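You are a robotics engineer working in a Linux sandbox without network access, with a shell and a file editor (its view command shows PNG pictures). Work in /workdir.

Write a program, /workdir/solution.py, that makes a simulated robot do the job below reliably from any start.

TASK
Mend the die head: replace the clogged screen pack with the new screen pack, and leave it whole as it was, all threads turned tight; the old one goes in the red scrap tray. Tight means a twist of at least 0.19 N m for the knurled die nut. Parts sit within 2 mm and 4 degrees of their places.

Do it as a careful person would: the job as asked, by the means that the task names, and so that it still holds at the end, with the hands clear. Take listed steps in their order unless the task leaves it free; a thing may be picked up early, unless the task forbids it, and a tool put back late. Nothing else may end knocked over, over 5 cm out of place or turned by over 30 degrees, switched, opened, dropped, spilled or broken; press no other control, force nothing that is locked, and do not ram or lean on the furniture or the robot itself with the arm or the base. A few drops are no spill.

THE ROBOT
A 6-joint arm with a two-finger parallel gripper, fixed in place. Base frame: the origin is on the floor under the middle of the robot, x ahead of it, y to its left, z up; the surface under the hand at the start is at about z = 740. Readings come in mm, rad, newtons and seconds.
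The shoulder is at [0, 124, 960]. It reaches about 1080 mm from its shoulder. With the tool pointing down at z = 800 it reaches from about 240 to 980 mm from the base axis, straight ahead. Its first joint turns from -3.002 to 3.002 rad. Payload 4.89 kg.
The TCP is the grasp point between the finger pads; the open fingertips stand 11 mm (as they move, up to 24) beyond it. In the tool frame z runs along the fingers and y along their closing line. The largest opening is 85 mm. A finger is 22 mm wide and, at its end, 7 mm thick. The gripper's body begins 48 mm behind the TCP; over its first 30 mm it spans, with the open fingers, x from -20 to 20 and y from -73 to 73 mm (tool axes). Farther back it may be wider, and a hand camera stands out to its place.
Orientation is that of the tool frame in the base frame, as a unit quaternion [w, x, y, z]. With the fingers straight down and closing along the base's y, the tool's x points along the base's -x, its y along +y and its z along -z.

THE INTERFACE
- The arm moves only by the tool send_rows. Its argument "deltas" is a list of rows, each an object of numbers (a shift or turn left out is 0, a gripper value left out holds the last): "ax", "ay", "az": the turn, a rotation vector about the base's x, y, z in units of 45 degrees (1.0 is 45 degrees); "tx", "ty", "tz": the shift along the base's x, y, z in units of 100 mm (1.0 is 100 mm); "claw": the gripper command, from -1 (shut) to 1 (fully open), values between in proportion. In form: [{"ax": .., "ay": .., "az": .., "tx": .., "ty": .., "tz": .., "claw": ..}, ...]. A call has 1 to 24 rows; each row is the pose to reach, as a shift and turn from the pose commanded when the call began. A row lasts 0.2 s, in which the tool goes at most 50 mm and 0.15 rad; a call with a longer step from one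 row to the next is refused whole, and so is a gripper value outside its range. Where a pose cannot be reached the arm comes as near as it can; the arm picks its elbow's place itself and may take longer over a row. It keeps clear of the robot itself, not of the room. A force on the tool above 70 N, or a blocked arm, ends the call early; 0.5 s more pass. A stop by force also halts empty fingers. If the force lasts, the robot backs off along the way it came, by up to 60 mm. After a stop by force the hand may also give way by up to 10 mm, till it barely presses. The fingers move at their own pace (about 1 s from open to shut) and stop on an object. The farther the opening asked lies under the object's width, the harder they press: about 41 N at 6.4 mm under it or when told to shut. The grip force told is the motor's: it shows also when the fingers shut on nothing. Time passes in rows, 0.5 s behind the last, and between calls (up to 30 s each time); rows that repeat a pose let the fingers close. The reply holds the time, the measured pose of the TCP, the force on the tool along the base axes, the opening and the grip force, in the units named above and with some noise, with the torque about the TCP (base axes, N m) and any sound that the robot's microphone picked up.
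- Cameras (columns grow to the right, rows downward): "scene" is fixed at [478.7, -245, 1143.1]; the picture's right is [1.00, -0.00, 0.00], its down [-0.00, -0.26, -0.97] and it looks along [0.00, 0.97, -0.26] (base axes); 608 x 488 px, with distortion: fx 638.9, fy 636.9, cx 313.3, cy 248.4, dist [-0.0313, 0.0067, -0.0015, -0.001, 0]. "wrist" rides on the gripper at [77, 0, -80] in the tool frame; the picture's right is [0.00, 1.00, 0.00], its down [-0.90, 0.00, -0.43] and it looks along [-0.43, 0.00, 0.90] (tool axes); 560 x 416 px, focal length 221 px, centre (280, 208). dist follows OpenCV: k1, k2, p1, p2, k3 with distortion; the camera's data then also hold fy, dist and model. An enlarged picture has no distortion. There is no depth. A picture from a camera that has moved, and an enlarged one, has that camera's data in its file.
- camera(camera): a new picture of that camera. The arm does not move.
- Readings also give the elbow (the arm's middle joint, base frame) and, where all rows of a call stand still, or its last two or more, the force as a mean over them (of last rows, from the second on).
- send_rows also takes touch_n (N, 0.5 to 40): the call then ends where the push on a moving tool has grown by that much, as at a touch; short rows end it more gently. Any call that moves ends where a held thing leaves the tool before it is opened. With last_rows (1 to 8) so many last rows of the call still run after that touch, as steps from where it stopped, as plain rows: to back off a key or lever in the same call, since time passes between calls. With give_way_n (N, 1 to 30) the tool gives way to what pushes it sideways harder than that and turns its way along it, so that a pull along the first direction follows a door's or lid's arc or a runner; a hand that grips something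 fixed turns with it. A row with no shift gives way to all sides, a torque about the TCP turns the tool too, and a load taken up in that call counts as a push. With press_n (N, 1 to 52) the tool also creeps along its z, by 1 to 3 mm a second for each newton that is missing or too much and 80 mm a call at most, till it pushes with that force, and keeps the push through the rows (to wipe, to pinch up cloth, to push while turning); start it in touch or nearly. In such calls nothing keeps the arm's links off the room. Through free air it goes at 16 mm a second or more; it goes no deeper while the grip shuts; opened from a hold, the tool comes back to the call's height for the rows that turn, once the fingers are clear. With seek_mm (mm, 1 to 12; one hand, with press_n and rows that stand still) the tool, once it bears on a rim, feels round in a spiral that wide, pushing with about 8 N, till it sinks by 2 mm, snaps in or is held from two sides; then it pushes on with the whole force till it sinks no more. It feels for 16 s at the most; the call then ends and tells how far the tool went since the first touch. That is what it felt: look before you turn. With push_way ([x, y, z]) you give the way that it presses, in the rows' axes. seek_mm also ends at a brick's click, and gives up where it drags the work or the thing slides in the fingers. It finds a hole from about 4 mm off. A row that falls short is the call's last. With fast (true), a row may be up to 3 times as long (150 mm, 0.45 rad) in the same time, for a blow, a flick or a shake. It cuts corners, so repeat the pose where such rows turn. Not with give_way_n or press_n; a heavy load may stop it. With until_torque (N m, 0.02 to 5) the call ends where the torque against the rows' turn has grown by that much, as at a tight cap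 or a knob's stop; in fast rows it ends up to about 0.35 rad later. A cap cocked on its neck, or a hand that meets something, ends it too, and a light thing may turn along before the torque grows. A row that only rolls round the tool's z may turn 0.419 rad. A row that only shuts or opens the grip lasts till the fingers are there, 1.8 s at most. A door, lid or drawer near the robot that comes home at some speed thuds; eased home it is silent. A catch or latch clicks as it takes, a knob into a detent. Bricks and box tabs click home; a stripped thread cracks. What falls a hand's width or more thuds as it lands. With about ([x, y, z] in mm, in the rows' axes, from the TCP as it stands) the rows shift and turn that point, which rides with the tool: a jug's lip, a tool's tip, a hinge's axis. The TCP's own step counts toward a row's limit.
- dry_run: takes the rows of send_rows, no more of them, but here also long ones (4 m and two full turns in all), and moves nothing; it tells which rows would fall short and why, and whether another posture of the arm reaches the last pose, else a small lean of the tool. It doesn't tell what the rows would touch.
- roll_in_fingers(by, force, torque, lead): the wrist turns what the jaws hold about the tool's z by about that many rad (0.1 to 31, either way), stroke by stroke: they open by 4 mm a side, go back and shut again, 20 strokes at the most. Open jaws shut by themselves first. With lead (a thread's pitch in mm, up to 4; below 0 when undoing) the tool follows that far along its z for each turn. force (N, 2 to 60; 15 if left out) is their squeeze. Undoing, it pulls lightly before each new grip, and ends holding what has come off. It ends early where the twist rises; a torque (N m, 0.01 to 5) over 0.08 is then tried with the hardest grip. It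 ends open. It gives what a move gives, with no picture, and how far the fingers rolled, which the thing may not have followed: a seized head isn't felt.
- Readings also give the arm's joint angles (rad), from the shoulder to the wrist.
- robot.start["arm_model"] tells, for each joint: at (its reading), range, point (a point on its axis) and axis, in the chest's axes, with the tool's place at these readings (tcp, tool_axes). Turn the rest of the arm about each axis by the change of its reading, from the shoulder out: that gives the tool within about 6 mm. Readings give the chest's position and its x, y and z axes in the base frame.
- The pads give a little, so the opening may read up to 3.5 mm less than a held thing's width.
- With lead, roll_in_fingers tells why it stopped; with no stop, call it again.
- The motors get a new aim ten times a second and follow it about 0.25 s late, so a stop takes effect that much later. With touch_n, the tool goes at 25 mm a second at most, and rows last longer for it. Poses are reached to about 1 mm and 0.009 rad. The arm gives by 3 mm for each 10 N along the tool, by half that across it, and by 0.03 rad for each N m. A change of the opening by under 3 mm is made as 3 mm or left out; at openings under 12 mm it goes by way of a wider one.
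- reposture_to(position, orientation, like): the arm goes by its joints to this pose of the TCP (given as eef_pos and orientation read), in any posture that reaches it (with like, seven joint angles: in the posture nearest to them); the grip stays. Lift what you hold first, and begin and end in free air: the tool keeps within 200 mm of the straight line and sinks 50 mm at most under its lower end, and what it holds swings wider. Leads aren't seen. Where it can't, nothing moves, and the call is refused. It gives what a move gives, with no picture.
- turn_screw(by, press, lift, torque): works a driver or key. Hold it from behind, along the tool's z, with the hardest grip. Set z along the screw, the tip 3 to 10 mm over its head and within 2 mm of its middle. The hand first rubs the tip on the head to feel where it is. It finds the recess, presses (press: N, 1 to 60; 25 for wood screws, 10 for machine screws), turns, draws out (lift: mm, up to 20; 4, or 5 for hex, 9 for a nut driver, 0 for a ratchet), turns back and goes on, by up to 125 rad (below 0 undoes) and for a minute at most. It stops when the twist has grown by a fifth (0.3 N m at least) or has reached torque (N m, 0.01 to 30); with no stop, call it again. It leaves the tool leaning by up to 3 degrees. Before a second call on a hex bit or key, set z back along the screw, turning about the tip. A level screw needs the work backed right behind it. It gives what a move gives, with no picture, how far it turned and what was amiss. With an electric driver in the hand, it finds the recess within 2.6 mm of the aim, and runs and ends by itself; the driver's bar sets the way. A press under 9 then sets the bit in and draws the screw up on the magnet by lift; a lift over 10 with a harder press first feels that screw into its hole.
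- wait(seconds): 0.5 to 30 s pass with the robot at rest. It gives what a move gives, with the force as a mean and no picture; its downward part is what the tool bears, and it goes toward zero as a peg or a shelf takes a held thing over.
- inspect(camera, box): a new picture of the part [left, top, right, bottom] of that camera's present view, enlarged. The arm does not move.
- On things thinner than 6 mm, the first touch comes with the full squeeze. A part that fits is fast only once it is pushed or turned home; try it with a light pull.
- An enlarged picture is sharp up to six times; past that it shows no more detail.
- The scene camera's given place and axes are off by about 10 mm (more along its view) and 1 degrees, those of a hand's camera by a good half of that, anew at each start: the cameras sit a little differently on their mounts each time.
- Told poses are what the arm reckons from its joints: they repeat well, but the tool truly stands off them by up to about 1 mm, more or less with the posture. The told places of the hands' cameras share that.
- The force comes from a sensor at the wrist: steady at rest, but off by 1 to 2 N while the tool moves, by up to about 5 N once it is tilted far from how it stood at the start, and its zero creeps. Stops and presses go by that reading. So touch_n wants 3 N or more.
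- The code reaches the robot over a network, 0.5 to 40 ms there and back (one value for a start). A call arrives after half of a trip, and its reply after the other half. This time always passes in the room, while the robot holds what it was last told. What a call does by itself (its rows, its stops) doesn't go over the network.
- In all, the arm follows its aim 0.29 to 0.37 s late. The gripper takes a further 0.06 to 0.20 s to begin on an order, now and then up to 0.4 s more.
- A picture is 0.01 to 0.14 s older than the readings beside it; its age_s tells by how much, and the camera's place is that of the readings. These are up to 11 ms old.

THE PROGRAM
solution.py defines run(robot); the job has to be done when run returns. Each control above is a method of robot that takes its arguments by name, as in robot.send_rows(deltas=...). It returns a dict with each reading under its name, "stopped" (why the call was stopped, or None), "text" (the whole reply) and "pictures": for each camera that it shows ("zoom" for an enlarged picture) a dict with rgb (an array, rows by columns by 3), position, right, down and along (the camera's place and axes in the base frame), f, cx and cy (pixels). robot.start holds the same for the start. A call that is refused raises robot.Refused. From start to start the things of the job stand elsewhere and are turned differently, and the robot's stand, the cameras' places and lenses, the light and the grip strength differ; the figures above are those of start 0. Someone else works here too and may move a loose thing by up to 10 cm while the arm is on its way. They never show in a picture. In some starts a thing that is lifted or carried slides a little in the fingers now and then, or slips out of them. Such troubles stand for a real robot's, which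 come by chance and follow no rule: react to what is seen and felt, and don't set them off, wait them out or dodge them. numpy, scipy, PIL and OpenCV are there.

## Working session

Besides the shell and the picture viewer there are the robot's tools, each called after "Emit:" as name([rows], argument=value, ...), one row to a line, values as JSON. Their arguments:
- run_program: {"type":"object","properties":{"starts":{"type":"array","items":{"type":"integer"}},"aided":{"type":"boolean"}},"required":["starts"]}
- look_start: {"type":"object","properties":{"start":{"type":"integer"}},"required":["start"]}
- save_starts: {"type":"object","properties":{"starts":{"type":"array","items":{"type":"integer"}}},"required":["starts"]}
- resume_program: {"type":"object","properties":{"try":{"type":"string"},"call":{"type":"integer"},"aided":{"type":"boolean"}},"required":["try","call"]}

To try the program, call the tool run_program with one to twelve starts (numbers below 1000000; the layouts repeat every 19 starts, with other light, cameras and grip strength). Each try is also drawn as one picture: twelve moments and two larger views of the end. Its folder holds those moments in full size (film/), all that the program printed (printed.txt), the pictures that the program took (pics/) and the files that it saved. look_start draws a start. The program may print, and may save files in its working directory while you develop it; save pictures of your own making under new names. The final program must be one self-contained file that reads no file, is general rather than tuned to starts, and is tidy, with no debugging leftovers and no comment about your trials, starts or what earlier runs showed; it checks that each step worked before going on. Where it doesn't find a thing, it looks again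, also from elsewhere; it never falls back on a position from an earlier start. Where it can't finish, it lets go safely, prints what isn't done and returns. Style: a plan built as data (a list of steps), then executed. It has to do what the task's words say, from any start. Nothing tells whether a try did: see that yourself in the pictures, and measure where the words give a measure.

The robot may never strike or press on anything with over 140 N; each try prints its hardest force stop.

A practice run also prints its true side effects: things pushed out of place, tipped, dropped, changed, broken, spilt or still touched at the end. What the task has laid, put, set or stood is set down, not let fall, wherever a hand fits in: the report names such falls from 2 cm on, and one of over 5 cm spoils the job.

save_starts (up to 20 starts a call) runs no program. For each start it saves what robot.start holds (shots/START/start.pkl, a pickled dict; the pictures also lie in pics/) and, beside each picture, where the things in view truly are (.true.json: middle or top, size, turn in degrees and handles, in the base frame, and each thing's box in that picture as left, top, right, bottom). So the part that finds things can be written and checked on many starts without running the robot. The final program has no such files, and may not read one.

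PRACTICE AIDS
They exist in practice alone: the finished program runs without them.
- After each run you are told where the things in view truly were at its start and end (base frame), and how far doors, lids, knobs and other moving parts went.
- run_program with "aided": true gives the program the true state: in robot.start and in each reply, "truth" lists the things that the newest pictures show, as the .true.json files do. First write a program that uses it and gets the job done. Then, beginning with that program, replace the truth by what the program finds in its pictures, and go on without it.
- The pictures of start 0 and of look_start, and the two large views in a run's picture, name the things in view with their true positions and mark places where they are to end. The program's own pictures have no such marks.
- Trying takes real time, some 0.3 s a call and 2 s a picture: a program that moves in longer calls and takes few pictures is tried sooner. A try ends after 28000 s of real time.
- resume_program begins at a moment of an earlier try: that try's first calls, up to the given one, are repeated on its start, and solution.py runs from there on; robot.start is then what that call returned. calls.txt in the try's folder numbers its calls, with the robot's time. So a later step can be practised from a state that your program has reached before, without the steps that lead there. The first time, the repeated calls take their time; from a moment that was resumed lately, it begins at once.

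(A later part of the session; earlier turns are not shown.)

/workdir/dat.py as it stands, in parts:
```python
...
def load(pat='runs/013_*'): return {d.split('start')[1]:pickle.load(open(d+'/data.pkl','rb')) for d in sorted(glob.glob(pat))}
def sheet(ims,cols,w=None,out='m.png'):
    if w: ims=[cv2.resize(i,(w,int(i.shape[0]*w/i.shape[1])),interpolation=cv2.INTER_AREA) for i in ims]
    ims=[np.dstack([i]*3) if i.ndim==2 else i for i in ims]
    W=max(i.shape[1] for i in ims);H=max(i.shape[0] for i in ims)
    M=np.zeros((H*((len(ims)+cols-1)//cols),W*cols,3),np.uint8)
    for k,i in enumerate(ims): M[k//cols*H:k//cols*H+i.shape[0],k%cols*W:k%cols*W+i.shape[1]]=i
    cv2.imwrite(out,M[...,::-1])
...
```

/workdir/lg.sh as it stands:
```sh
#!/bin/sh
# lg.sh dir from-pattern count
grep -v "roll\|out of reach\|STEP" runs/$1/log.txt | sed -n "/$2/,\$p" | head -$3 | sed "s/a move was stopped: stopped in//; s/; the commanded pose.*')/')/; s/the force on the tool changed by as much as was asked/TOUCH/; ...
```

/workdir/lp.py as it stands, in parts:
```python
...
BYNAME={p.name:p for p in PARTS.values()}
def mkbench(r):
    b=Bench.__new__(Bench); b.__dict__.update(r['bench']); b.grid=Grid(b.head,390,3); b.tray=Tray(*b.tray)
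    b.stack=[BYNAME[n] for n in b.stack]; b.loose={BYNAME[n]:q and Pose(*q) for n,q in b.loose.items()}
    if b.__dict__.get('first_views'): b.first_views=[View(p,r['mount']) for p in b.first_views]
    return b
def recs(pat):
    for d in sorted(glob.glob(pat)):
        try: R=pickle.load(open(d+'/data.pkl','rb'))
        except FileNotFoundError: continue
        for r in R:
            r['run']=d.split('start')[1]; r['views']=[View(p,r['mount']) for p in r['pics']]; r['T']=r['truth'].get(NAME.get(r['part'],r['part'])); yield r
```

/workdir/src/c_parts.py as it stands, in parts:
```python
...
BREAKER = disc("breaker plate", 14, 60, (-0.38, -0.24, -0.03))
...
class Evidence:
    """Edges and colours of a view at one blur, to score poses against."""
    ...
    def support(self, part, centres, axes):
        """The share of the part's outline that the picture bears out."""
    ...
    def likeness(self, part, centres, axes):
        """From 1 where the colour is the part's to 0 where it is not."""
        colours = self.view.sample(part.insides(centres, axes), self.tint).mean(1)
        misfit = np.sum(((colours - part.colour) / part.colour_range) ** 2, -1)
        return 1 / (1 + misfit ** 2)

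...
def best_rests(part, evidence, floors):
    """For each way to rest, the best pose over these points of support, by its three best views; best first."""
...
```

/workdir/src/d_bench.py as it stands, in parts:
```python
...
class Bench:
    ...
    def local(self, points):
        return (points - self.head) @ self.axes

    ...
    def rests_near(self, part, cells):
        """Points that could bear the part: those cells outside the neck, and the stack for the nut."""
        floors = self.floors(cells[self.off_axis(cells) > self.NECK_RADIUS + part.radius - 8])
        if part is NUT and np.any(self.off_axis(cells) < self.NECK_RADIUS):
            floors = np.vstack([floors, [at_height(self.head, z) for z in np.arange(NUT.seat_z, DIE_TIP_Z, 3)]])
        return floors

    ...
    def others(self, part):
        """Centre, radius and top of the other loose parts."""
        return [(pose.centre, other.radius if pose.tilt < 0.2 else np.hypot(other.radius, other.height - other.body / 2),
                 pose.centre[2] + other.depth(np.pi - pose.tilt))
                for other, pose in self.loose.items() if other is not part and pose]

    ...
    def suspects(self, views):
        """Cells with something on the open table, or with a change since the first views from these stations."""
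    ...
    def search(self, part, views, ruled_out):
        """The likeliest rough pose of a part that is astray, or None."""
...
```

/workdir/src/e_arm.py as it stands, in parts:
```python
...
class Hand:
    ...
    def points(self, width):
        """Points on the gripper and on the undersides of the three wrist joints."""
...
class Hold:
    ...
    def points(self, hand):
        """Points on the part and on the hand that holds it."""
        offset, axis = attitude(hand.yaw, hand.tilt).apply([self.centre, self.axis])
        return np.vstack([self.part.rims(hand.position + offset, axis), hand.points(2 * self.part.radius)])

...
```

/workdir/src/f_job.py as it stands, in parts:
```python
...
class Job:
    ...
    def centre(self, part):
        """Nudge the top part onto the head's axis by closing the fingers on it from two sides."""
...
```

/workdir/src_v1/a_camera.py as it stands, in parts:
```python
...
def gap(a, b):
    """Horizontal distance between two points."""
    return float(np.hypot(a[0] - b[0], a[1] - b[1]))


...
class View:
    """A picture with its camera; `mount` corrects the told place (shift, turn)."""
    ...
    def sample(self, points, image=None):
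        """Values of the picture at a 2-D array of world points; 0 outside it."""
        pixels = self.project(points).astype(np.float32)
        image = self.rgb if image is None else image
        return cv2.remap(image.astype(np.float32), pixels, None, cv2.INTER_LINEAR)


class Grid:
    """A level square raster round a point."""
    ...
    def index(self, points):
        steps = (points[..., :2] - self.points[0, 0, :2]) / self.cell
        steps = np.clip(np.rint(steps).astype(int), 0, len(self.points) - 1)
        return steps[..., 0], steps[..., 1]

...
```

Emit:
run_program(starts=[4013,4015,4016,4018,4020,4021,4022,4023], aided=true)

```text
start 4013: the program ran to its end; ended at 1739 s after 992 calls; force stops 0; side effects: none; picture: runs/022_start4013/film.png
truly, at the start (base frame, mm): new screen pack middle [728.0, 494.0, 748.0], turned 27.0 degrees; brass die middle [690.0, 596.0, 848.0], turned -45.0 degrees; knurled die nut middle [690.0, 596.0, 811.0], turned -45.0 degrees; die scrap top [549.0, 685.0, 744.0], turned -74.0 degrees
truly, at the end (base frame, mm): new screen pack middle [691.0, 596.0, 796.0], turned -122.0 degrees; brass die middle [691.0, 596.0, 848.0], turned -35.0 degrees; knurled die nut middle [690.0, 596.0, 811.0], turned 179.0 degrees; clogged screen pack middle [549.0, 686.0, 752.0], turned -74.0 degrees; die scrap top [549.0, 685.0, 744.0], turned -74.0 degrees; red scrap tray middle [549.0, 685.0, 755.0], turned -74.0 degrees; die head leaflet middle [843.0, 708.0, 873.0], turned -47.0 degrees
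seat the brass die: a move was stopped: sabotage
seat the die nut: a move was stopped: sabotage
seat the die nut: a move was stopped: sabotage
nut tightened to 0.61 N m
done: the die head is whole, with the new screen pack in it

start 4015: the program ran to its end; ended at 1289 s after 701 calls; force stops 0; side effects: none; picture: runs/022_start4015/film.png
truly, at the start (base frame, mm): new screen pack middle [591.0, 489.0, 748.0], turned 60.0 degrees; brass die middle [620.0, 596.0, 848.0], turned -45.0 degrees; knurled die nut middle [620.0, 596.0, 811.0], turned -45.0 degrees; die scrap top [468.0, 651.0, 744.0], turned -29.0 degrees
truly, at the end (base frame, mm): new screen pack middle [619.0, 596.0, 796.0], turned -60.0 degrees; brass die middle [620.0, 596.0, 848.0], turned -30.0 degrees; knurled die nut middle [620.0, 596.0, 811.0], turned -46.0 degrees; clogged screen pack middle [391.0, 684.0, 752.0], turned -82.0 degrees; die scrap top [391.0, 683.0, 744.0], turned 9.0 degrees; die head leaflet middle [758.0, 703.0, 873.0], turned -42.0 degrees; red scrap tray middle [391.0, 683.0, 755.0], turned 9.0 degrees
take off the die nut: a move was stopped: sabotage
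seat the die nut: a move was stopped: sabotage
nut tightened to 0.43 N m
done: the die head is whole, with the new screen pack in it

start 4016: the program ran to its end; ended at 1445 s after 935 calls; force stops 0; side effects: none; picture: runs/022_start4016/film.png
truly, at the start (base frame, mm): new screen pack middle [712.0, 484.0, 748.0], turned 1.0 degrees; brass die middle [690.0, 596.0, 848.0], turned -45.0 degrees; knurled die nut middle [690.0, 596.0, 811.0], turned -45.0 degrees; die scrap top [552.0, 694.0, 744.0], turned -58.0 degrees
truly, at the end (base frame, mm): brass die middle [691.0, 596.0, 848.0], turned 69.0 degrees; knurled die nut middle [690.0, 596.0, 811.0], turned 137.0 degrees; clogged screen pack middle [545.0, 703.0, 753.0], turned -178.0 degrees; die scrap top [546.0, 703.0, 744.0], turned -52.0 degrees; die head leaflet middle [821.0, 697.0, 873.0], turned -49.0 degrees; red scrap tray middle [546.0, 703.0, 755.0], turned -52.0 degrees
take off the brass die: a move was stopped: sabotage
put the clogged screen pack in the scrap tray: a move was stopped: sabotage
seat the new screen pack: a move was stopped: sabotage
nut tightened to 0.46 N m
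done: the die head is whole, with the new screen pack in it

start 4018: the program ran to its end; ended at 1778 s after 801 calls; force stops 0; side effects: none; picture: runs/022_start4018/film.png
truly, at the start (base frame, mm): new screen pack middle [627.0, 455.0, 748.0], turned -31.0 degrees; brass die middle [584.0, 561.0, 848.0], turned -45.0 degrees; knurled die nut middle [584.0, 561.0, 811.0], turned -45.0 degrees
truly, at the end (base frame, mm): new screen pack middle [627.0, 455.0, 748.0], turned -31.0 degrees; breaker plate middle [562.0, 433.0, 756.0], turned 15.0 degrees; flow cone middle [511.0, 628.0, 750.0], turned -47.0 degrees; brass die middle [518.0, 486.0, 758.0], turned 45.0 degrees; knurled die nut middle [438.0, 559.0, 777.0], turned -162.0 degrees; clogged screen pack middle [585.0, 561.0, 796.0], turned -45.0 degrees; die scrap top [410.0, 705.0, 744.0], turned -34.0 degrees; red scrap tray middle [410.0, 705.0, 755.0], turned -34.0 degrees; yellow sensor lead middle [205.0, 817.0, 743.0]; white sensor lead middle [279.0, 891.0, 743.0]; die head leaflet middle [749.0, 662.0, 873.0], turned -43.0 degrees; yellow sensor plug middle [116.0, 937.0, 746.0], turned -139.0 degrees; yellow sensor plug middle [85.0, 906.0, 746.0], turned -139.0 degrees; white sensor plug middle [159.0, 980.0, 746.0], turned -153.0 degrees; white sensor plug middle [191.0, 1011.0, 746.0], turned 67.0 degrees
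take off the flow cone: a move was stopped: stopped in row 7: the held thing left the tool; the commanded pose is now the measured one
take off the breaker plate: a move was stopped: sabotage
take off the breaker plate: a move was stopped: sabotage
have the loose parts found and standing: the breaker plate is not in the fingers
have the loose parts found and standing: the breaker plate is not in the fingers
have the loose parts found and standing: a move was stopped: stopped in row 10: the force on the tool changed by as much as was asked; the commanded pose now lies on the row's line, as far along as the tool got
have the loose parts found and standing: a move was stopped: stopped in row 11: the force on the tool changed by as much as was asked; the commanded pose now lies on the row's line, as far along as the tool got
have the loose parts found and standing: a move was stopped: stopped in row 9: the force on the tool changed by as much as was asked; the commanded pose now lies on the row's line, as far along as the tool got
have the loose parts found and standing: a move was stopped: stopped in row 11: the force on the tool changed by as much as was asked; the commanded pose now lies on the row's line, as far along as the tool got
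have the loose parts found and standing: a move was stopped: stopped in row 10: the force on the tool changed by as much as was asked; the commanded pose now lies on the row's line, as far along as the tool got
have the loose parts found and standing: a move was stopped: stopped in row 11: the force on the tool changed by as much as was asked; the commanded pose now lies on the row's line, as far along as the tool got
have the loose parts found and standing: a move was stopped: stopped in row 10: the force on the tool changed by as much as was asked; the commanded pose now lies on the row's line, as far along as the tool got
NOT DONE: have the loose parts found and standing; put the clogged screen pack in the scrap tray; seat the new screen pack; seat the breaker plate; seat the flow cone; seat the brass die; seat the die nut; tighten the die nut; look the work over with the hand clear

start 4020: the program ran to its end; ended at 1018 s after 605 calls; force stops 0; side effects: none; picture: runs/022_start4020/film.png
truly, at the start (base frame, mm): new screen pack middle [747.0, 564.0, 748.0], turned 80.0 degrees; brass die middle [655.0, 632.0, 848.0], turned -45.0 degrees; knurled die nut middle [655.0, 632.0, 811.0], turned -45.0 degrees; die scrap top [445.0, 740.0, 744.0], turned -59.0 degrees; red scrap tray middle [445.0, 740.0, 755.0], turned -59.0 degrees
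truly, at the end (base frame, mm): new screen pack middle [655.0, 632.0, 796.0], turned -115.0 degrees; brass die middle [655.0, 632.0, 848.0], turned -44.0 degrees; knurled die nut middle [655.0, 632.0, 811.0], turned 119.0 degrees; clogged screen pack middle [443.0, 739.0, 752.0], turned -59.0 degrees; die scrap top [443.0, 739.0, 744.0], turned -60.0 degrees; die head leaflet middle [786.0, 739.0, 873.0], turned -46.0 degrees; red scrap tray middle [443.0, 739.0, 755.0], turned -60.0 degrees
seat the flow cone: a move was stopped: sabotage
nut tightened to 0.47 N m
done: the die head is whole, with the new screen pack in it

start 4021: the program ran to its end; ended at 1509 s after 862 calls; force stops 0; side effects: none; picture: runs/022_start4021/film.png
truly, at the start (base frame, mm): new screen pack middle [609.0, 648.0, 748.0], turned 46.0 degrees; brass die middle [690.0, 596.0, 848.0], turned -45.0 degrees; knurled die nut middle [690.0, 596.0, 811.0], turned -45.0 degrees; die scrap top [550.0, 715.0, 744.0], turned -45.0 degrees
truly, at the end (base frame, mm): new screen pack middle [691.0, 597.0, 796.0], turned 31.0 degrees; brass die middle [691.0, 597.0, 848.0], turned -44.0 degrees; knurled die nut middle [690.0, 596.0, 811.0], turned 137.0 degrees; clogged screen pack middle [551.0, 717.0, 752.0], turned -45.0 degrees; die scrap top [550.0, 715.0, 744.0], turned -45.0 degrees; die head leaflet middle [832.0, 711.0, 873.0], turned -47.0 degrees; red scrap tray middle [550.0, 715.0, 755.0], turned -45.0 degrees
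take off the die nut: a move was stopped: sabotage
take off the breaker plate: a move was stopped: sabotage
seat the breaker plate: the breaker plate is no longer where it was seen
nut tightened to 0.67 N m
done: the die head is whole, with the new screen pack in it

start 4022: the program ran to its end; ended at 1294 s after 771 calls; force stops 0; side effects: none; picture: runs/022_start4022/film.png
truly, at the start (base frame, mm): new screen pack middle [790.0, 423.0, 748.0], turned 82.0 degrees; brass die middle [655.0, 561.0, 848.0], turned -45.0 degrees; knurled die nut middle [655.0, 561.0, 811.0], turned -45.0 degrees; die scrap top [501.0, 613.0, 744.0], turned -24.0 degrees
truly, at the end (base frame, mm): brass die middle [655.0, 562.0, 848.0], turned 38.0 degrees; knurled die nut middle [655.0, 561.0, 811.0], turned 150.0 degrees; clogged screen pack middle [502.0, 612.0, 753.0], turned 71.0 degrees; die scrap top [501.0, 613.0, 744.0], turned -24.0 degrees; red scrap tray middle [501.0, 613.0, 755.0], turned -24.0 degrees; die head leaflet middle [823.0, 669.0, 873.0], turned -46.0 degrees
take off the brass die: a move was stopped: sabotage
take off the breaker plate: a move was stopped: sabotage
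put the clogged screen pack in the scrap tray: a move was stopped: sabotage
seat the flow cone: the flow cone is no longer where it was seen
nut tightened to 0.42 N m
done: the die head is whole, with the new screen pack in it

start 4023: the program ran to its end; ended at 902 s after 579 calls; force stops 0; side effects: none; picture: runs/022_start4023/film.png
truly, at the start (base frame, mm): new screen pack middle [710.0, 469.0, 748.0], turned -1.0 degrees; brass die middle [620.0, 667.0, 848.0], turned -45.0 degrees; knurled die nut middle [620.0, 667.0, 811.0], turned -45.0 degrees
truly, at the end (base frame, mm): brass die middle [620.0, 667.0, 848.0], turned -46.0 degrees; knurled die nut middle [620.0, 667.0, 811.0], turned 135.0 degrees; clogged screen pack middle [449.0, 754.0, 752.0], turned -40.0 degrees; die scrap top [449.0, 755.0, 744.0], turned -39.0 degrees; die head leaflet middle [719.0, 794.0, 873.0], turned -44.0 degrees; red scrap tray middle [449.0, 755.0, 755.0], turned -39.0 degrees
nut tightened to 0.50 N m
done: the die head is whole, with the new screen pack in it
```

```bash
cd /workdir; ls runs | tail -9; ./lg.sh 022_start4018 "SABOTAGE" 70 200
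```

```text
021_start0
022_start4013
022_start4015
022_start4016
022_start4018
022_start4020
022_start4021
022_start4022
022_start4023
 421.2 SABOTAGE breaker plate [ -0. 32. 100.]
 424.2 MISHAP ('a move was stopped: sabotage') Hand([560.8 583.9 840.1] -45 -0) w 24.0 ['take_off', 'park', '_lower', 'lower', '_c', 'carry', 'move']
 454.2 feel (886.00) -> 819.10
 473.2 parking ((0.00)) -> ([679.87 495.29 740. ] Hand([679.9 495.3 766.3] 135 0))
 484.5 SABOTAGE breaker plate [-38. -32. 49.]
 487.5 MISHAP ('a move was stopped: sabotage') Hand([579.1 511.7 789.5] 84 -0) w 24.0 ['take_off', 'park', '_lower', 'lower', '_c', 'carry', 'move']
 523.0 feel (886.00) -> 805.00
 544.1 search (breaker plate ()) -> Pose([544.9 492.3 755. ] tilt 139 az -169 s 0.47*1.00)
 579.1 examine (breaker plate Pose([544.9 492.3 755. ] tilt 139 az -169 s 0.47*1.00)) -> Pose([546.1 493.7 753.6] tilt 143 az -162 s 0.56*0.85)
 602.3 best_grasp (breaker plate) -> (Hand([546.1 493.7 771.9] 18 0) Hold([-0. -0. 18.3] [0.6 0. 0.8]))
 611.9 lastlook breaker plate shift [ 0.47 -0.39 0. ] s 0.50
 617.0 parking ((0.79 -0.79 0.79)) -> ([562.87 432.29 740. ] Hand([559.5 444.8 769.6] 105 45))
 632.4 lower breaker plate Hand([559.5 444.8 769.6] 105 45) off [-0.54 0.31 -1.87] True
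 656.4 search (breaker plate ()) -> Pose([370.9 657.3 756. ] tilt 90 az -127 s 0.42*1.00)
 692.7 examine (breaker plate Pose([370.9 657.3 756. ] tilt 90 az -127 s 0.42*1.00)) -> Pose([359.3 669.2 758.3] tilt 115 az -123 s 0.38*0.83)
 692.7 search (breaker plate  -> Pose([568.9 699.3 755. ] tilt 139 az -148 s 0.41*1.00)
 728.6 examine (breaker plate Pose([568.9 699.3 755. ] tilt 139 az -148 s 0.41*1.00)) -> Pose([557.3 716. 757.4] tilt 108 az -153 s 0.38*0.96)
 728.6 search (breaker plate  -> Pose([397.9 639.3 756. ] tilt 90 az -127 s 0.39*1.00)
 763.5 examine (breaker plate Pose([397.9 639.3 756. ] tilt 90 az -127 s 0.39*1.00)) -> Pose([388.8 648. 761.5] tilt 116 az -124 s 0.38*0.84)
 763.5 search (breaker plate  -> Pose([760.9 486.3 755. ] tilt 139 az -148 s 0.35*1.00)
 800.5 examine (breaker plate Pose([760.9 486.3 755. ] tilt 139 az -148 s 0.35*1.00)) -> Pose([760.6 508.3 753.9] tilt 63 az 44 s 0.42*0.94)
 815.8 confirm breaker plate s 0.08
 831.8 search (breaker plate ()) -> Pose([379.9 648.3 756. ] tilt 90 az 64 s 0.43*1.00)
 868.0 examine (breaker plate Pose([379.9 648.3 756. ] tilt 90 az 64 s 0.43*1.00)) -> Pose([360.8 666.8 761.1] tilt 117 az -124 s 0.40*0.84)
 868.0 search (breaker plate  -> Pose([568.9 699.3 755. ] tilt 139 az -148 s 0.41*1.00)
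 904.5 examine (breaker plate Pose([568.9 699.3 755. ] tilt 139 az -148 s 0.41*1.00)) -> Pose([556.4 711.6 754. ] tilt 66 az 44 s 0.40*0.96)
 904.5 search (breaker plate  -> Pose([781.9 492.3 755. ] tilt 139 az -127 s 0.39*1.00)
 941.6 examine (breaker plate Pose([781.9 492.3 755. ] tilt 139 az -127 s 0.39*1.00)) -> Pose([769.1 505.5 756.1] tilt 119 az -136 s 0.43*0.97)
 941.6 search (breaker plate  -> Pose([400.9 636.3 756. ] tilt 90 az -127 s 0.39*1.00)
 977.8 examine (breaker plate Pose([400.9 636.3 756. ] tilt 90 az -127 s 0.39*1.00)) -> Pose([393.6 646.9 758.6] tilt 116 az -124 s 0.40*0.77)
 995.4 confirm breaker plate s 0.10
1013.2 search (breaker plate ()) -> Pose([811.9 465.3 755. ] tilt 139 az -127 s 0.44*1.00)
1048.4 examine (breaker plate Pose([811.9 465.3 755. ] tilt 139 az -127 s 0.44*1.00)) -> Pose([803.4 456.8 760.1] tilt 78 az 44 s 0.38*0.96)
1048.4 search (breaker plate  -> Pose([379.9 648.3 756. ] tilt 90 az 64 s 0.43*1.00)
1084.7 examine (breaker plate Pose([379.9 648.3 756. ] tilt 90 az 64 s 0.43*1.00)) -> Pose([359.7 669.6 757.6] tilt 116 az -124 s 0.39*0.81)
1084.7 search (breaker plate  -> Pose([793.9 483.3 755. ] tilt 139 az -127 s 0.42*1.00)
1121.9 examine (breaker plate Pose([793.9 483.3 755. ] tilt 139 az -127 s 0.42*1.00)) -> Pose([803.9 466.8 759.6] tilt 118 az -135 s 0.43*0.95)
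1121.9 search (breaker plate  -> Pose([568.9 699.3 755. ] tilt 139 az -148 s 0.38*1.00)
1158.6 examine (breaker plate Pose([568.9 699.3 755. ] tilt 139 az -148 s 0.38*1.00)) -> Pose([554.9 712.3 754.8] tilt 66 az 44 s 0.39*0.97)
1158.6 best_grasp (breaker plate) -> (Hand([794.7 457.7 772.5] 45 -45) Hold([ 0. 0. 18.3] [ 0.95 0. -0.3 ]))
1186.7 MISHAP ('the breaker plate is not in the fingers') Hand([795.4 456.9 772.7] 45 -45) w 24.3 ['stand_up', 'take_off', 'take', 'check_hold']
1222.3 feel (886.00) -> 804.90
1243.1 search (breaker plate ()) -> Pose([376.9 654.3 756. ] tilt 90 az -127 s 0.43*1.00)
1279.3 examine (breaker plate Pose([376.9 654.3 756. ] tilt 90 az -127 s 0.43*1.00)) -> Pose([361.7 667.9 754.6] tilt 119 az -123 s 0.40*0.89)
1279.3 search (breaker plate  -> Pose([571.9 702.3 755. ] tilt 139 az -148 s 0.40*1.00)
1315.2 examine (breaker plate Pose([571.9 702.3 755. ] tilt 139 az -148 s 0.40*1.00)) -> Pose([551.5 718.8 761. ] tilt 76 az 46 s 0.37*0.92)
1315.2 search (breaker plate  -> Pose([784.9 474.3 755. ] tilt 139 az -127 s 0.37*1.00)
1351.4 examine (breaker plate Pose([784.9 474.3 755. ] tilt 139 az -127 s 0.37*1.00)) -> Pose([803.9 476.8 760.1] tilt 62 az 45 s 0.43*0.92)
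1351.4 search (breaker plate  -> Pose([355.9 669.3 756. ] tilt 90 az -127 s 0.36*1.00)
1387.8 examine (breaker plate Pose([355.9 669.3 756. ] tilt 90 az -127 s 0.36*1.00)) -> Pose([361.5 667.2 755.8] tilt 120 az -124 s 0.39*0.86)
1406.8 confirm breaker plate s 0.33
1406.8 best_grasp (breaker plate) -> (Hand([794.7 467.6 773. ] 45 -45) Hold([ 0. 0. 18.3] [-0.96 -0. 0.3 ]))
1421.5 MISHAP ('the breaker plate is not in the fingers') Hand([794.2 467.4 773. ] 45 -45) w 24.3 ['stand_up', 'take_off', 'take', 'check_hold']
1457.2 feel (886.00) -> 805.00
1477.9 search (breaker plate ()) -> Pose([373.9 654.3 756. ] tilt 90 az -127 s 0.42*1.00)
1514.1 examine (breaker plate Pose([373.9 654.3 756. ] tilt 90 az -127 s 0.42*1.00)) -> Pose([360.5 666.4 761.6] tilt 116 az -124 s 0.39*0.86)
1514.1 search (breaker plate  -> Pose([571.9 702.3 755. ] tilt 139 az -148 s 0.40*1.00)
1550.2 examine (breaker plate Pose([571.9 702.3 755. ] tilt 139 az -148 s 0.40*1.00)) -> Pose([557.1 717.1 756.5] tilt 76 az 46 s 0.35*0.93)
1550.2 search (breaker plate  -> Pose([397.9 639.3 756. ] tilt 90 az -127 s 0.39*1.00)
1585.2 examine (breaker plate Pose([397.9 639.3 756. ] tilt 90 az -127 s 0.39*1.00)) -> Pose([384.6 649.2 764.9] tilt 118 az -126 s 0.41*0.82)
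1585.2 search (breaker plate  -> Pose([718.9 546.3 755. ] tilt 139 az -127 s 0.37*1.00)
1621.6 examine (breaker plate Pose([718.9 546.3 755. ] tilt 139 az -127 s 0.37*1.00)) -> Pose([726.7 572.9 758.4] tilt 117 az -153 s 0.34*0.94)
1638.3 best_grasp (breaker plate) -> (Hand([360.5 666.4 779.9] 56 0) Hold([ 0. -0. 18.3] [0.9 0. 0.44]))
1646.6 MISHAP (" row 10: TOUCH; the commanded pose now lies on the row's line, as far along as the tool got") Hand([360.9 666.5 791.6] 56 0) w 46.5 ['stand_up', 'take_off', 'take', 'descend', 'move']
1658.6 best_grasp (breaker plate) -> (Hand([357.9 662.5 779.3] 56 -15) Hold([ 0. 0. 18.3] [ 0.98 -0. 0.19]))
1666.9 MISHAP (" row 11: TOUCH; the commanded pose now lies on the row's line, as far along as the tool got") Hand([358.3 662.5 790.2] 56 -15) w 46.5 ['stand_up', 'take_off', 'take', 'descend', 'move'
1679.1 best_grasp (breaker plate) -> (Hand([363.2 670.3 779.3] 56 15) Hold([ 0. -0. 18.3] [0.75 0. 0.66]))
1687.3 MISHAP (" row 9: TOUCH; the commanded pose now lies on the row's line, as far along as the tool got") Hand([363.4 670.8 793.1] 56 15) w 46.5 ['stand_up', 'take_off', 'take', 'descend', 'move']
1699.5 best_grasp (breaker plate) -> (Hand([355.4 658.8 777.4] 56 -30) Hold([-0. -0. 18.3] [ 1. 0. -0.07]))
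1707.8 MISHAP (" row 11: TOUCH; the commanded pose now lies on the row's line, as far along as the tool got") Hand([355.4 658.9 787.2] 56 -30) w 46.5 ['stand_up', 'take_off', 'take', 'descend', 'move'
```

View /workdir/runs/022_start4018/film.png

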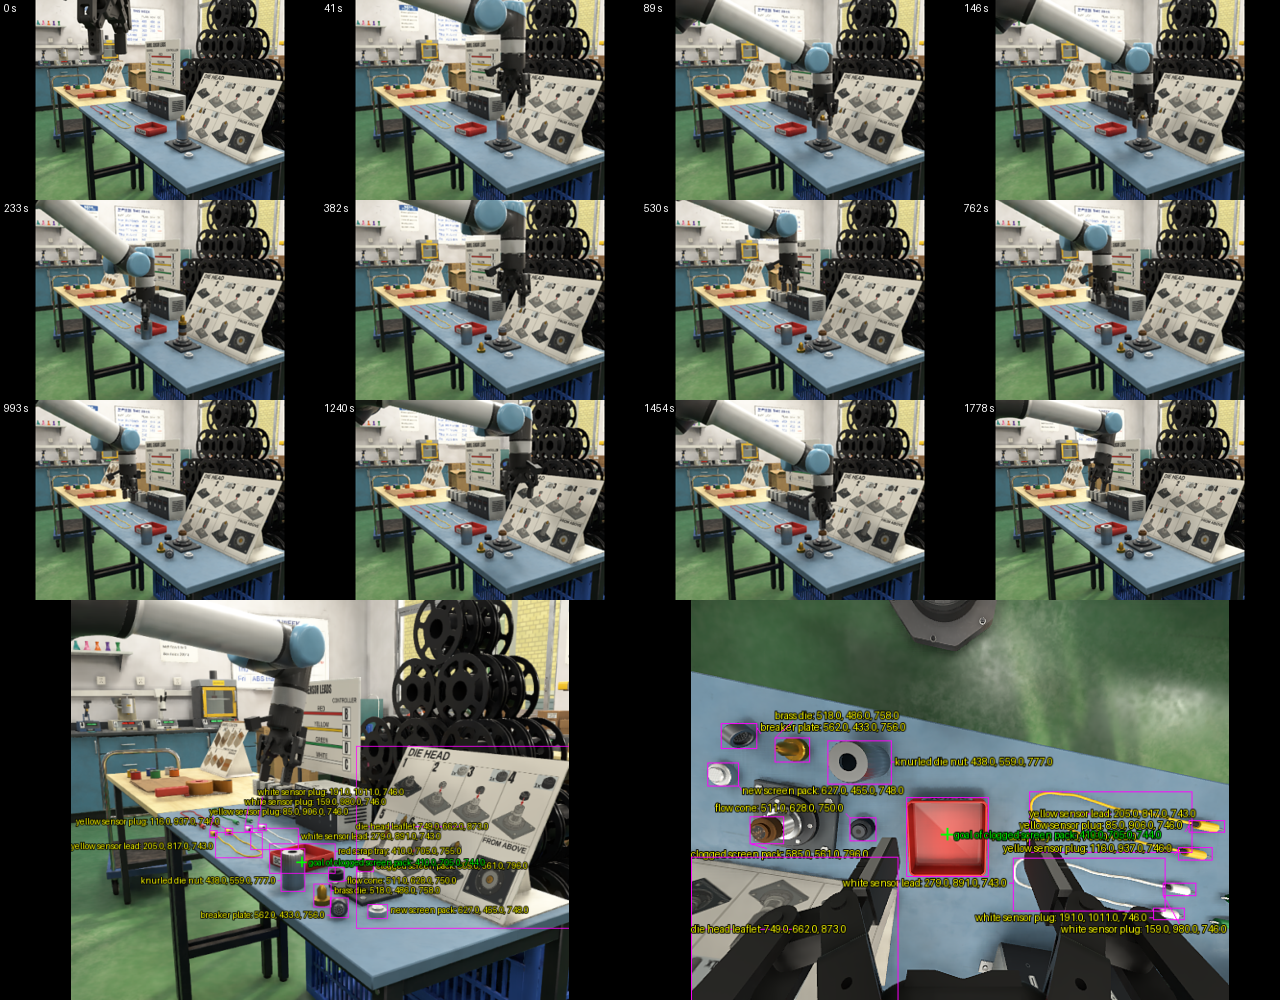

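```bash
cd /workdir; cat lp.py dat.py t11.py t12.py t13.py
```

```text
from dat import *
import time,glob
for f in sorted(glob.glob('src/[a-d]_*.py')): exec(compile(open(f).read(),f,'exec'))
PARTS={'knurled die nut':NUT,**{p.name:p for p in(OLD_PACK,NEW_PACK,BREAKER,CONE,DIE)}}
def draw(v,part,pose,txt='',im=None,col=(255,0,255)):
    im=v.rgb.copy() if im is None else im
    P,T,vis=part.edges(pose.centre[None],pose.axis[None],v.origin)
    for q in v.project(P[0][vis[0]]): cv2.circle(im,(int(q[0]*8),int(q[1]*8)),9,col,-1,cv2.LINE_AA,3)
    cv2.putText(im,txt,(5,25),0,.8,(0,255,0),2)
    return im
NAME={'die nut':'knurled die nut'}
BYNAME={p.name:p for p in PARTS.values()}
def mkbench(r):
    b=Bench.__new__(Bench); b.__dict__.update(r['bench']); b.grid=Grid(b.head,390,3); b.tray=Tray(*b.tray)
    b.stack=[BYNAME[n] for n in b.stack]; b.loose={BYNAME[n]:q and Pose(*q) for n,q in b.loose.items()}
    if b.__dict__.get('first_views'): b.first_views=[View(p,r['mount']) for p in b.first_views]
    return b
def recs(pat):
    for d in sorted(glob.glob(pat)):
        try: R=pickle.load(open(d+'/data.pkl','rb'))
        except FileNotFoundError: continue
        for r in R:
            r['run']=d.split('start')[1]; r['views']=[View(p,r['mount']) for p in r['pics']]; r['T']=r['truth'].get(NAME.get(r['part'],r['part'])); yield r
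import pickle,glob,numpy as np,cv2
from scipy.spatial.transform import Rotation as Rot
np.set_printoptions(precision=2,suppress=True,linewidth=200)
def load(pat='runs/013_*'): return {d.split('start')[1]:pickle.load(open(d+'/data.pkl','rb')) for d in sorted(glob.glob(pat))}
def sheet(ims,cols,w=None,out='m.png'):
    if w: ims=[cv2.resize(i,(w,int(i.shape[0]*w/i.shape[1])),interpolation=cv2.INTER_AREA) for i in ims]
    ims=[np.dstack([i]*3) if i.ndim==2 else i for i in ims]
    W=max(i.shape[1] for i in ims);H=max(i.shape[0] for i in ims)
    M=np.zeros((H*((len(ims)+cols-1)//cols),W*cols,3),np.uint8)
    for k,i in enumerate(ims): M[k//cols*H:k//cols*H+i.shape[0],k%cols*W:k%cols*W+i.shape[1]]=i
    cv2.imwrite(out,M[...,::-1])
def rot(q): return Rot.from_quat([*q[1:],q[0]])
from lp import *
import sys
def show(run,idx,w=300):
    R=[r for r in recs('runs/'+run) if r['kind']=='examine']; ims=[]
    for t in idx:
        r=min(R,key=lambda r:abs(r['t']-t)); p=BYNAME[r['part']]; q=Pose(*r['out'][:2]); b=mkbench(r)
        print(t,r['T'] and (r['T']['centre'],r['T']['tilt'],r['T']['yaw']),[Evidence(v,q.centre,1,b.colour).view.sample(p.insides(q.centre[None],q.axis[None]),Evidence(v,q.centre,1,b.colour).tint).mean(1)[0] for v in r['views']])
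        ims+=[draw(v,p,q) for v in r['views']]
    return ims
if __name__=='__main__':
    ims=show('020_start4020',[647,681])+show('020_start4018',[471])
    r=[r for r in recs('runs/020_start4020') if r['kind']=='search'][1]; b=mkbench(r); m=b.suspects(r['views'])
    im=r['views'][0].sample(b.grid.points).astype(np.uint8); im[m]=im[m]//2+np.uint8([120,0,120])
    ims+=[cv2.resize(im[::-1,::-1],(400,400))[50:350],r['views'][1].rgb,cv2.imread(sorted(glob.glob('runs/020_start4015/film/*'))[-1])[...,::-1]]
    sheet(ims,3,400)
from lp import *
import sys
k=int(sys.argv[1]); n=0; last=None
for r in recs('runs/0[12][90]_*'):
    if r['kind']!='examine': continue
    c,a=r['arg']; T=r['T']
    if abs(a[2])>.99 and r['out'][2]>.45: continue
    key=(r['run'],tuple(np.round(c/12)))
    if last is None: last=set()
    if key in last: continue
    last.add(key); n+=1
    if n%2!=k: continue
    b=mkbench(r); p=BYNAME[r['part']]; t0=time.time(); q=b.examine(p,r['views'],Pose(c,a))
    d=T and gap(q.centre,T['centre'])
    print(r['run'],round(r['t']),p.name[:7],'T',T and (round(d),T['tilt'],T['yaw']),'tilt %.0f az %.0f z %.0f s %.2f*%.2f was %.2f %.0fs'%(np.degrees(q.tilt),np.degrees(np.arctan2(q.axis[1],q.axis[0])),q.centre[2],q.support,q.likeness,r['out'][2],time.time()-t0),flush=True)
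from lp import *
import copy
def ridged(bs,z0=34):
    p=copy.copy(NUT); P=[[23.1*np.cos(b),23.1*np.sin(b),z] for b in np.radians(bs) for z in np.arange(z0,71,2.5)]
    p.points,p.tangents=NUT._outline(); p.points=np.vstack([p.points,P]); p.tangents=np.vstack([p.tangents,[[0,0,2.5]]*len(P)])
    p.visible=p._visibility(); p.points[:,2]-=37; return p
M=[NUT,ridged([-20,20]),ridged([-30,-10,10,30],44)]
seen=set()
for r in recs('runs/0[12][90]_*'):
    if r['kind']!='examine' or r['part']!='die nut' or r['out'][2]<.36: continue
    c,a=r['out'][:2]; b=mkbench(r); s=''
    for p in M:
        s+=' | '+' '.join('%.2f'%fit_pose(p,r['views'],b.colour,Pose(c,a*k),(2,2,0),(0,0,.1),blurs=(.7,.25)).support for k in (1,-1))
    print(r['run'],round(r['t']),'tilt %.0f az %.0f'%(np.degrees(np.arccos(a[2])),np.degrees(np.arctan2(a[1],a[0]))),s)
```

```bash
cd /workdir; cat > t14.py <<'E'
from lp import *
R=[r for r in recs('runs/022_start4018') if r['kind']=='search']
r=[r for r in R if abs(r['t']-656.4)<1][0]; b=mkbench(r); m=b.suspects(r['views'])
im=r['views'][0].sample(b.grid.points).astype(np.uint8); im[m]=im[m]//2+np.uint8([120,0,120]); im[~b.top]//=2
ims=[cv2.resize(im[::-1,::-1],(560,560))[72:488]]+[v.rgb for v in r['views']]
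sheet(ims,3,460)
T=np.array([562,433,756.]); print(m[b.grid.index(T)], b.top[b.grid.index(T)], b.others(BREAKER))
ev=[Evidence(v,b.head,1.5,b.colour) for v in r['views']]
fl=b.rests_near(BREAKER,Grid(T,9,3).points.reshape(-1,3))
for q in best_rests(BREAKER,ev,fl)[:3]: print(q,[ (e.support(BREAKER,q.centre[None],q.axis[None]).round(2),e.likeness(BREAKER,q.centre[None],q.axis[None]).round(2)) for e in ev])
E
python3 t14.py
```

```text
True True [(array([626.23, 454.81, 746.  ]), np.float64(16.0), np.float64(757.0000001341105)), (array([436.87, 558.29, 777.  ]), np.float64(23.2), np.float64(814.0)), (array([517.87, 486.29, 745.  ]), np.float64(16.0), np.float64(776.0)), (array([509.97, 627.71, 748.  ]), np.float64(16.0), np.float64(761.0))]
Pose(centre=array([562., 436., 756.]), axis=array([-0.27,  0.96,  0.  ]), support=np.float64(0.3227662099910351), likeness=1.0) [(array([0.28]), array([1.])), (array([0.35]), array([0.69])), (array([0.38]), array([0.46])), (array([0.26]), array([1.])), (array([0.44]), array([1.]))]
Pose(centre=array([562., 436., 747.]), axis=array([0., 0., 1.]), support=np.float64(0.3193132849324532), likeness=1.0) [(array([0.34]), array([1.])), (array([0.17]), array([0.65])), (array([0.19]), array([0.41])), (array([0.32]), array([1.])), (array([0.3]), array([1.]))]
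Pose(centre=array([562., 436., 752.]), axis=array([ 0.,  0., -1.]), support=np.float64(0.30100157254373333), likeness=1.0) [(array([0.32]), array([1.])), (array([0.27]), array([0.66])), (array([0.24]), array([0.41])), (array([0.26]), array([1.])), (array([0.33]), array([1.]))]
```

View /workdir/m.png

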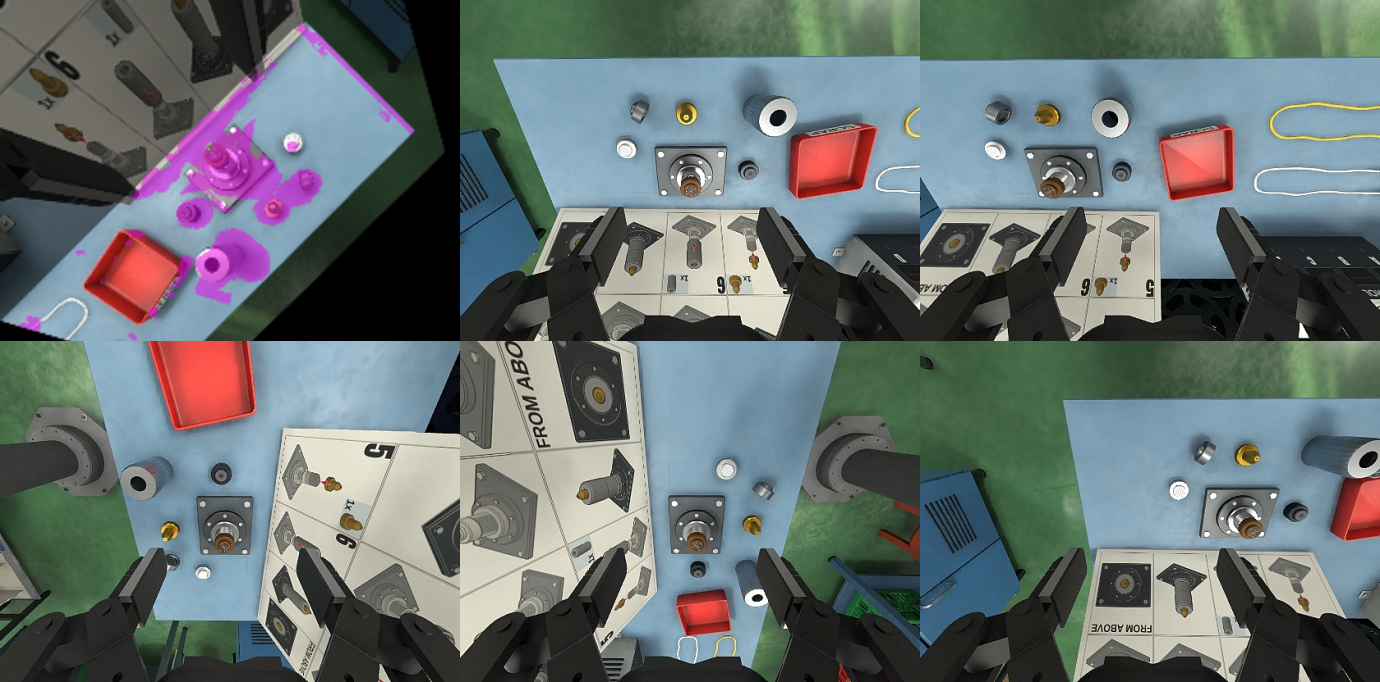

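```bash
cd /workdir; nproc; ls runs | sed 's/_.*//' | uniq -c | tr '\n' ' '; cat > t15.py <<'E'
from lp import *
import sys
cases=[]
for d in sorted(glob.glob('runs/019_*')+glob.glob('runs/020_*')+glob.glob('runs/022_*')):
    R=list(recs(d))
    for i,r in enumerate(R):
        if r['kind']!='search' or len(r['arg']): continue
        T=None
        for q in R[i+1:]:
            if q['part']!=r['part'] or (q['kind']=='search' and not len(q['arg'])): break
            if q['kind']=='examine' and q['out'][2]>.44: T=q['out'][0]; break
        if T is None and r['run']=='4018' and '022' in d: T=np.array([562,433,756.])
        tr=r['T'] and np.array(r['T']['centre'])
        if T is None: T=tr
        cases.append(dict(r=r,T=T,d=d[5:]))
print(len(cases),sum(c['T'] is None for c in cases))
for c in cases: del c['r']['views']
pickle.dump(cases,open('cases.pkl','wb'))
from collections import Counter
print(Counter((c['r']['part'],c['r']['bench'].get('first_views') is not None) for c in cases))
E
python3 t15.py
```

```text
2
      1 002       1 003       1 004       1 005       1 006       1 007       1 008       1 009       1 010       6 011       8 012      12 013       1 014       1 015      12 016       1 017       2 018      12 019       8 020       1 021       8 022 0 0
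Counter()
```

```bash
cd /workdir; ls runs/022_start4018 runs/020_start4020 runs/019* | head -40; python3 - <<'E'
from lp import *
print(len(list(recs('runs/022_start4018'))))
print(glob.glob('runs/019_*')[:2])
R=list(recs('runs/022_start4018')); print([(r['kind'],len(r['arg'])) for r in R][:12])
E
```

```text
runs/019_start4003:
calls.txt
data.pkl
film
film.png
log.txt
pics
printed.txt
solution.py

runs/019_start4004:
calls.txt
data.pkl
film
film.png
log.txt
pics
printed.txt
solution.py

runs/019_start4005:
calls.txt
data.pkl
film
film.png
log.txt
pics
printed.txt
solution.py

runs/019_start4006:
calls.txt
data.pkl
film
film.png
log.txt
pics
printed.txt
solution.py

46
['runs/019_start4014', 'runs/019_start4004']
[('search', 1), ('examine', 2), ('search', 1), ('examine', 2), ('search', 1), ('examine', 2), ('search', 4), ('examine', 2), ('search', 4), ('examine', 2), ('search', 4), ('examine', 2)]
```

```bash
cd /workdir; python3 - <<'E'
s=open('t15.py').read()
s=s.replace("    for i,r in enumerate(R):\n","    for i,r in enumerate(R): r['first']=r['kind']=='search' and not(i and R[i-1]['kind']=='examine' and R[i-1]['t']==r['t'] and R[i-1]['part']==r['part'])\n    for i,r in enumerate(R):\n")
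s=s.replace("if r['kind']!='search' or len(r['arg']): continue","if not r['first']: continue").replace("(q['kind']=='search' and not len(q['arg']))","q['first']")
open('t15.py','w').write(s)
E
python3 t15.py
cat > t16.py <<'E'
from lp import *
import sys
k=int(sys.argv[1])
for n,c in enumerate(pickle.load(open('cases.pkl','rb'))):
    if n%2!=k or c['T'] is None: continue
    r=c['r']; V=[View(p,r['mount']) for p in r['pics']]; b=mkbench(r); p=BYNAME[r['part']]
    b.first_views=b.__dict__.get('first_views')
    if c['T'][2]<700: continue
    out=[]; s=''; t0=time.time(); hit=None
    for j in range(4):
        q=b.search(p,V,out)
        if q is None: break
        out.append(q.centre); ok=gap(q.centre,c['T'])<20
        s+=' %.2f%s'%(q.score,'*' if ok else '(%d,%d)'%tuple(b.local(q.centre)[:2]))
        if ok and hit is None: hit=j
        if hit is not None and j>=1: break
    print(n,c['d'],round(r['t']),p.name[:7],'rank',hit,s,'T',b.local(c['T']).round(),flush=True)
E
(python3 t16.py 0 > /tmp/a0 2>&1 & python3 t16.py 1 > /tmp/a1 2>&1; wait); cat /tmp/a0 /tmp/a1 | sort -n > /tmp/base.txt; wc -l /tmp/base.txt; grep -v "rank 0" /tmp/base.txt
```

```text
90 0
Counter({('new screen pack', False): 27, ('die nut', True): 18, ('breaker plate', True): 16, ('brass die', True): 9, ('new screen pack', True): 9, ('flow cone', True): 7, ('clogged screen pack', True): 4})
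Still running in the background as job /tmp/bash_jobs.1000/b6f039d5cac3 (pid 5729).
```

```bash
cd /workdir; cat /tmp/bash_jobs.1000/b6f039d5cac3/rc; wc -l /tmp/a0 /tmp/a1; cat /tmp/a0 /tmp/a1 | sort -n | grep -v "rank 0"
```

```text
  15 /tmp/a0
  17 /tmp/a1
  32 totalcat: /tmp/bash_jobs.1000/b6f039d5cac3/rc: No such file or directory
```

```bash
cd /workdir; cat /tmp/bash_jobs.1000/b6f039d5cac3/rc; wc -l /tmp/a0 /tmp/a1; cat /tmp/a0 /tmp/a1 | sort -n | grep -v "rank 0"; ps aux | grep t16 | head
```

```text
  19 /tmp/a0
  22 /tmp/a1
  41 total
agent     6096  0.0  0.0   4320  2644 ?        S    12:49   0:00 grep t16cat: /tmp/bash_jobs.1000/b6f039d5cac3/rc: No such file or directory
```

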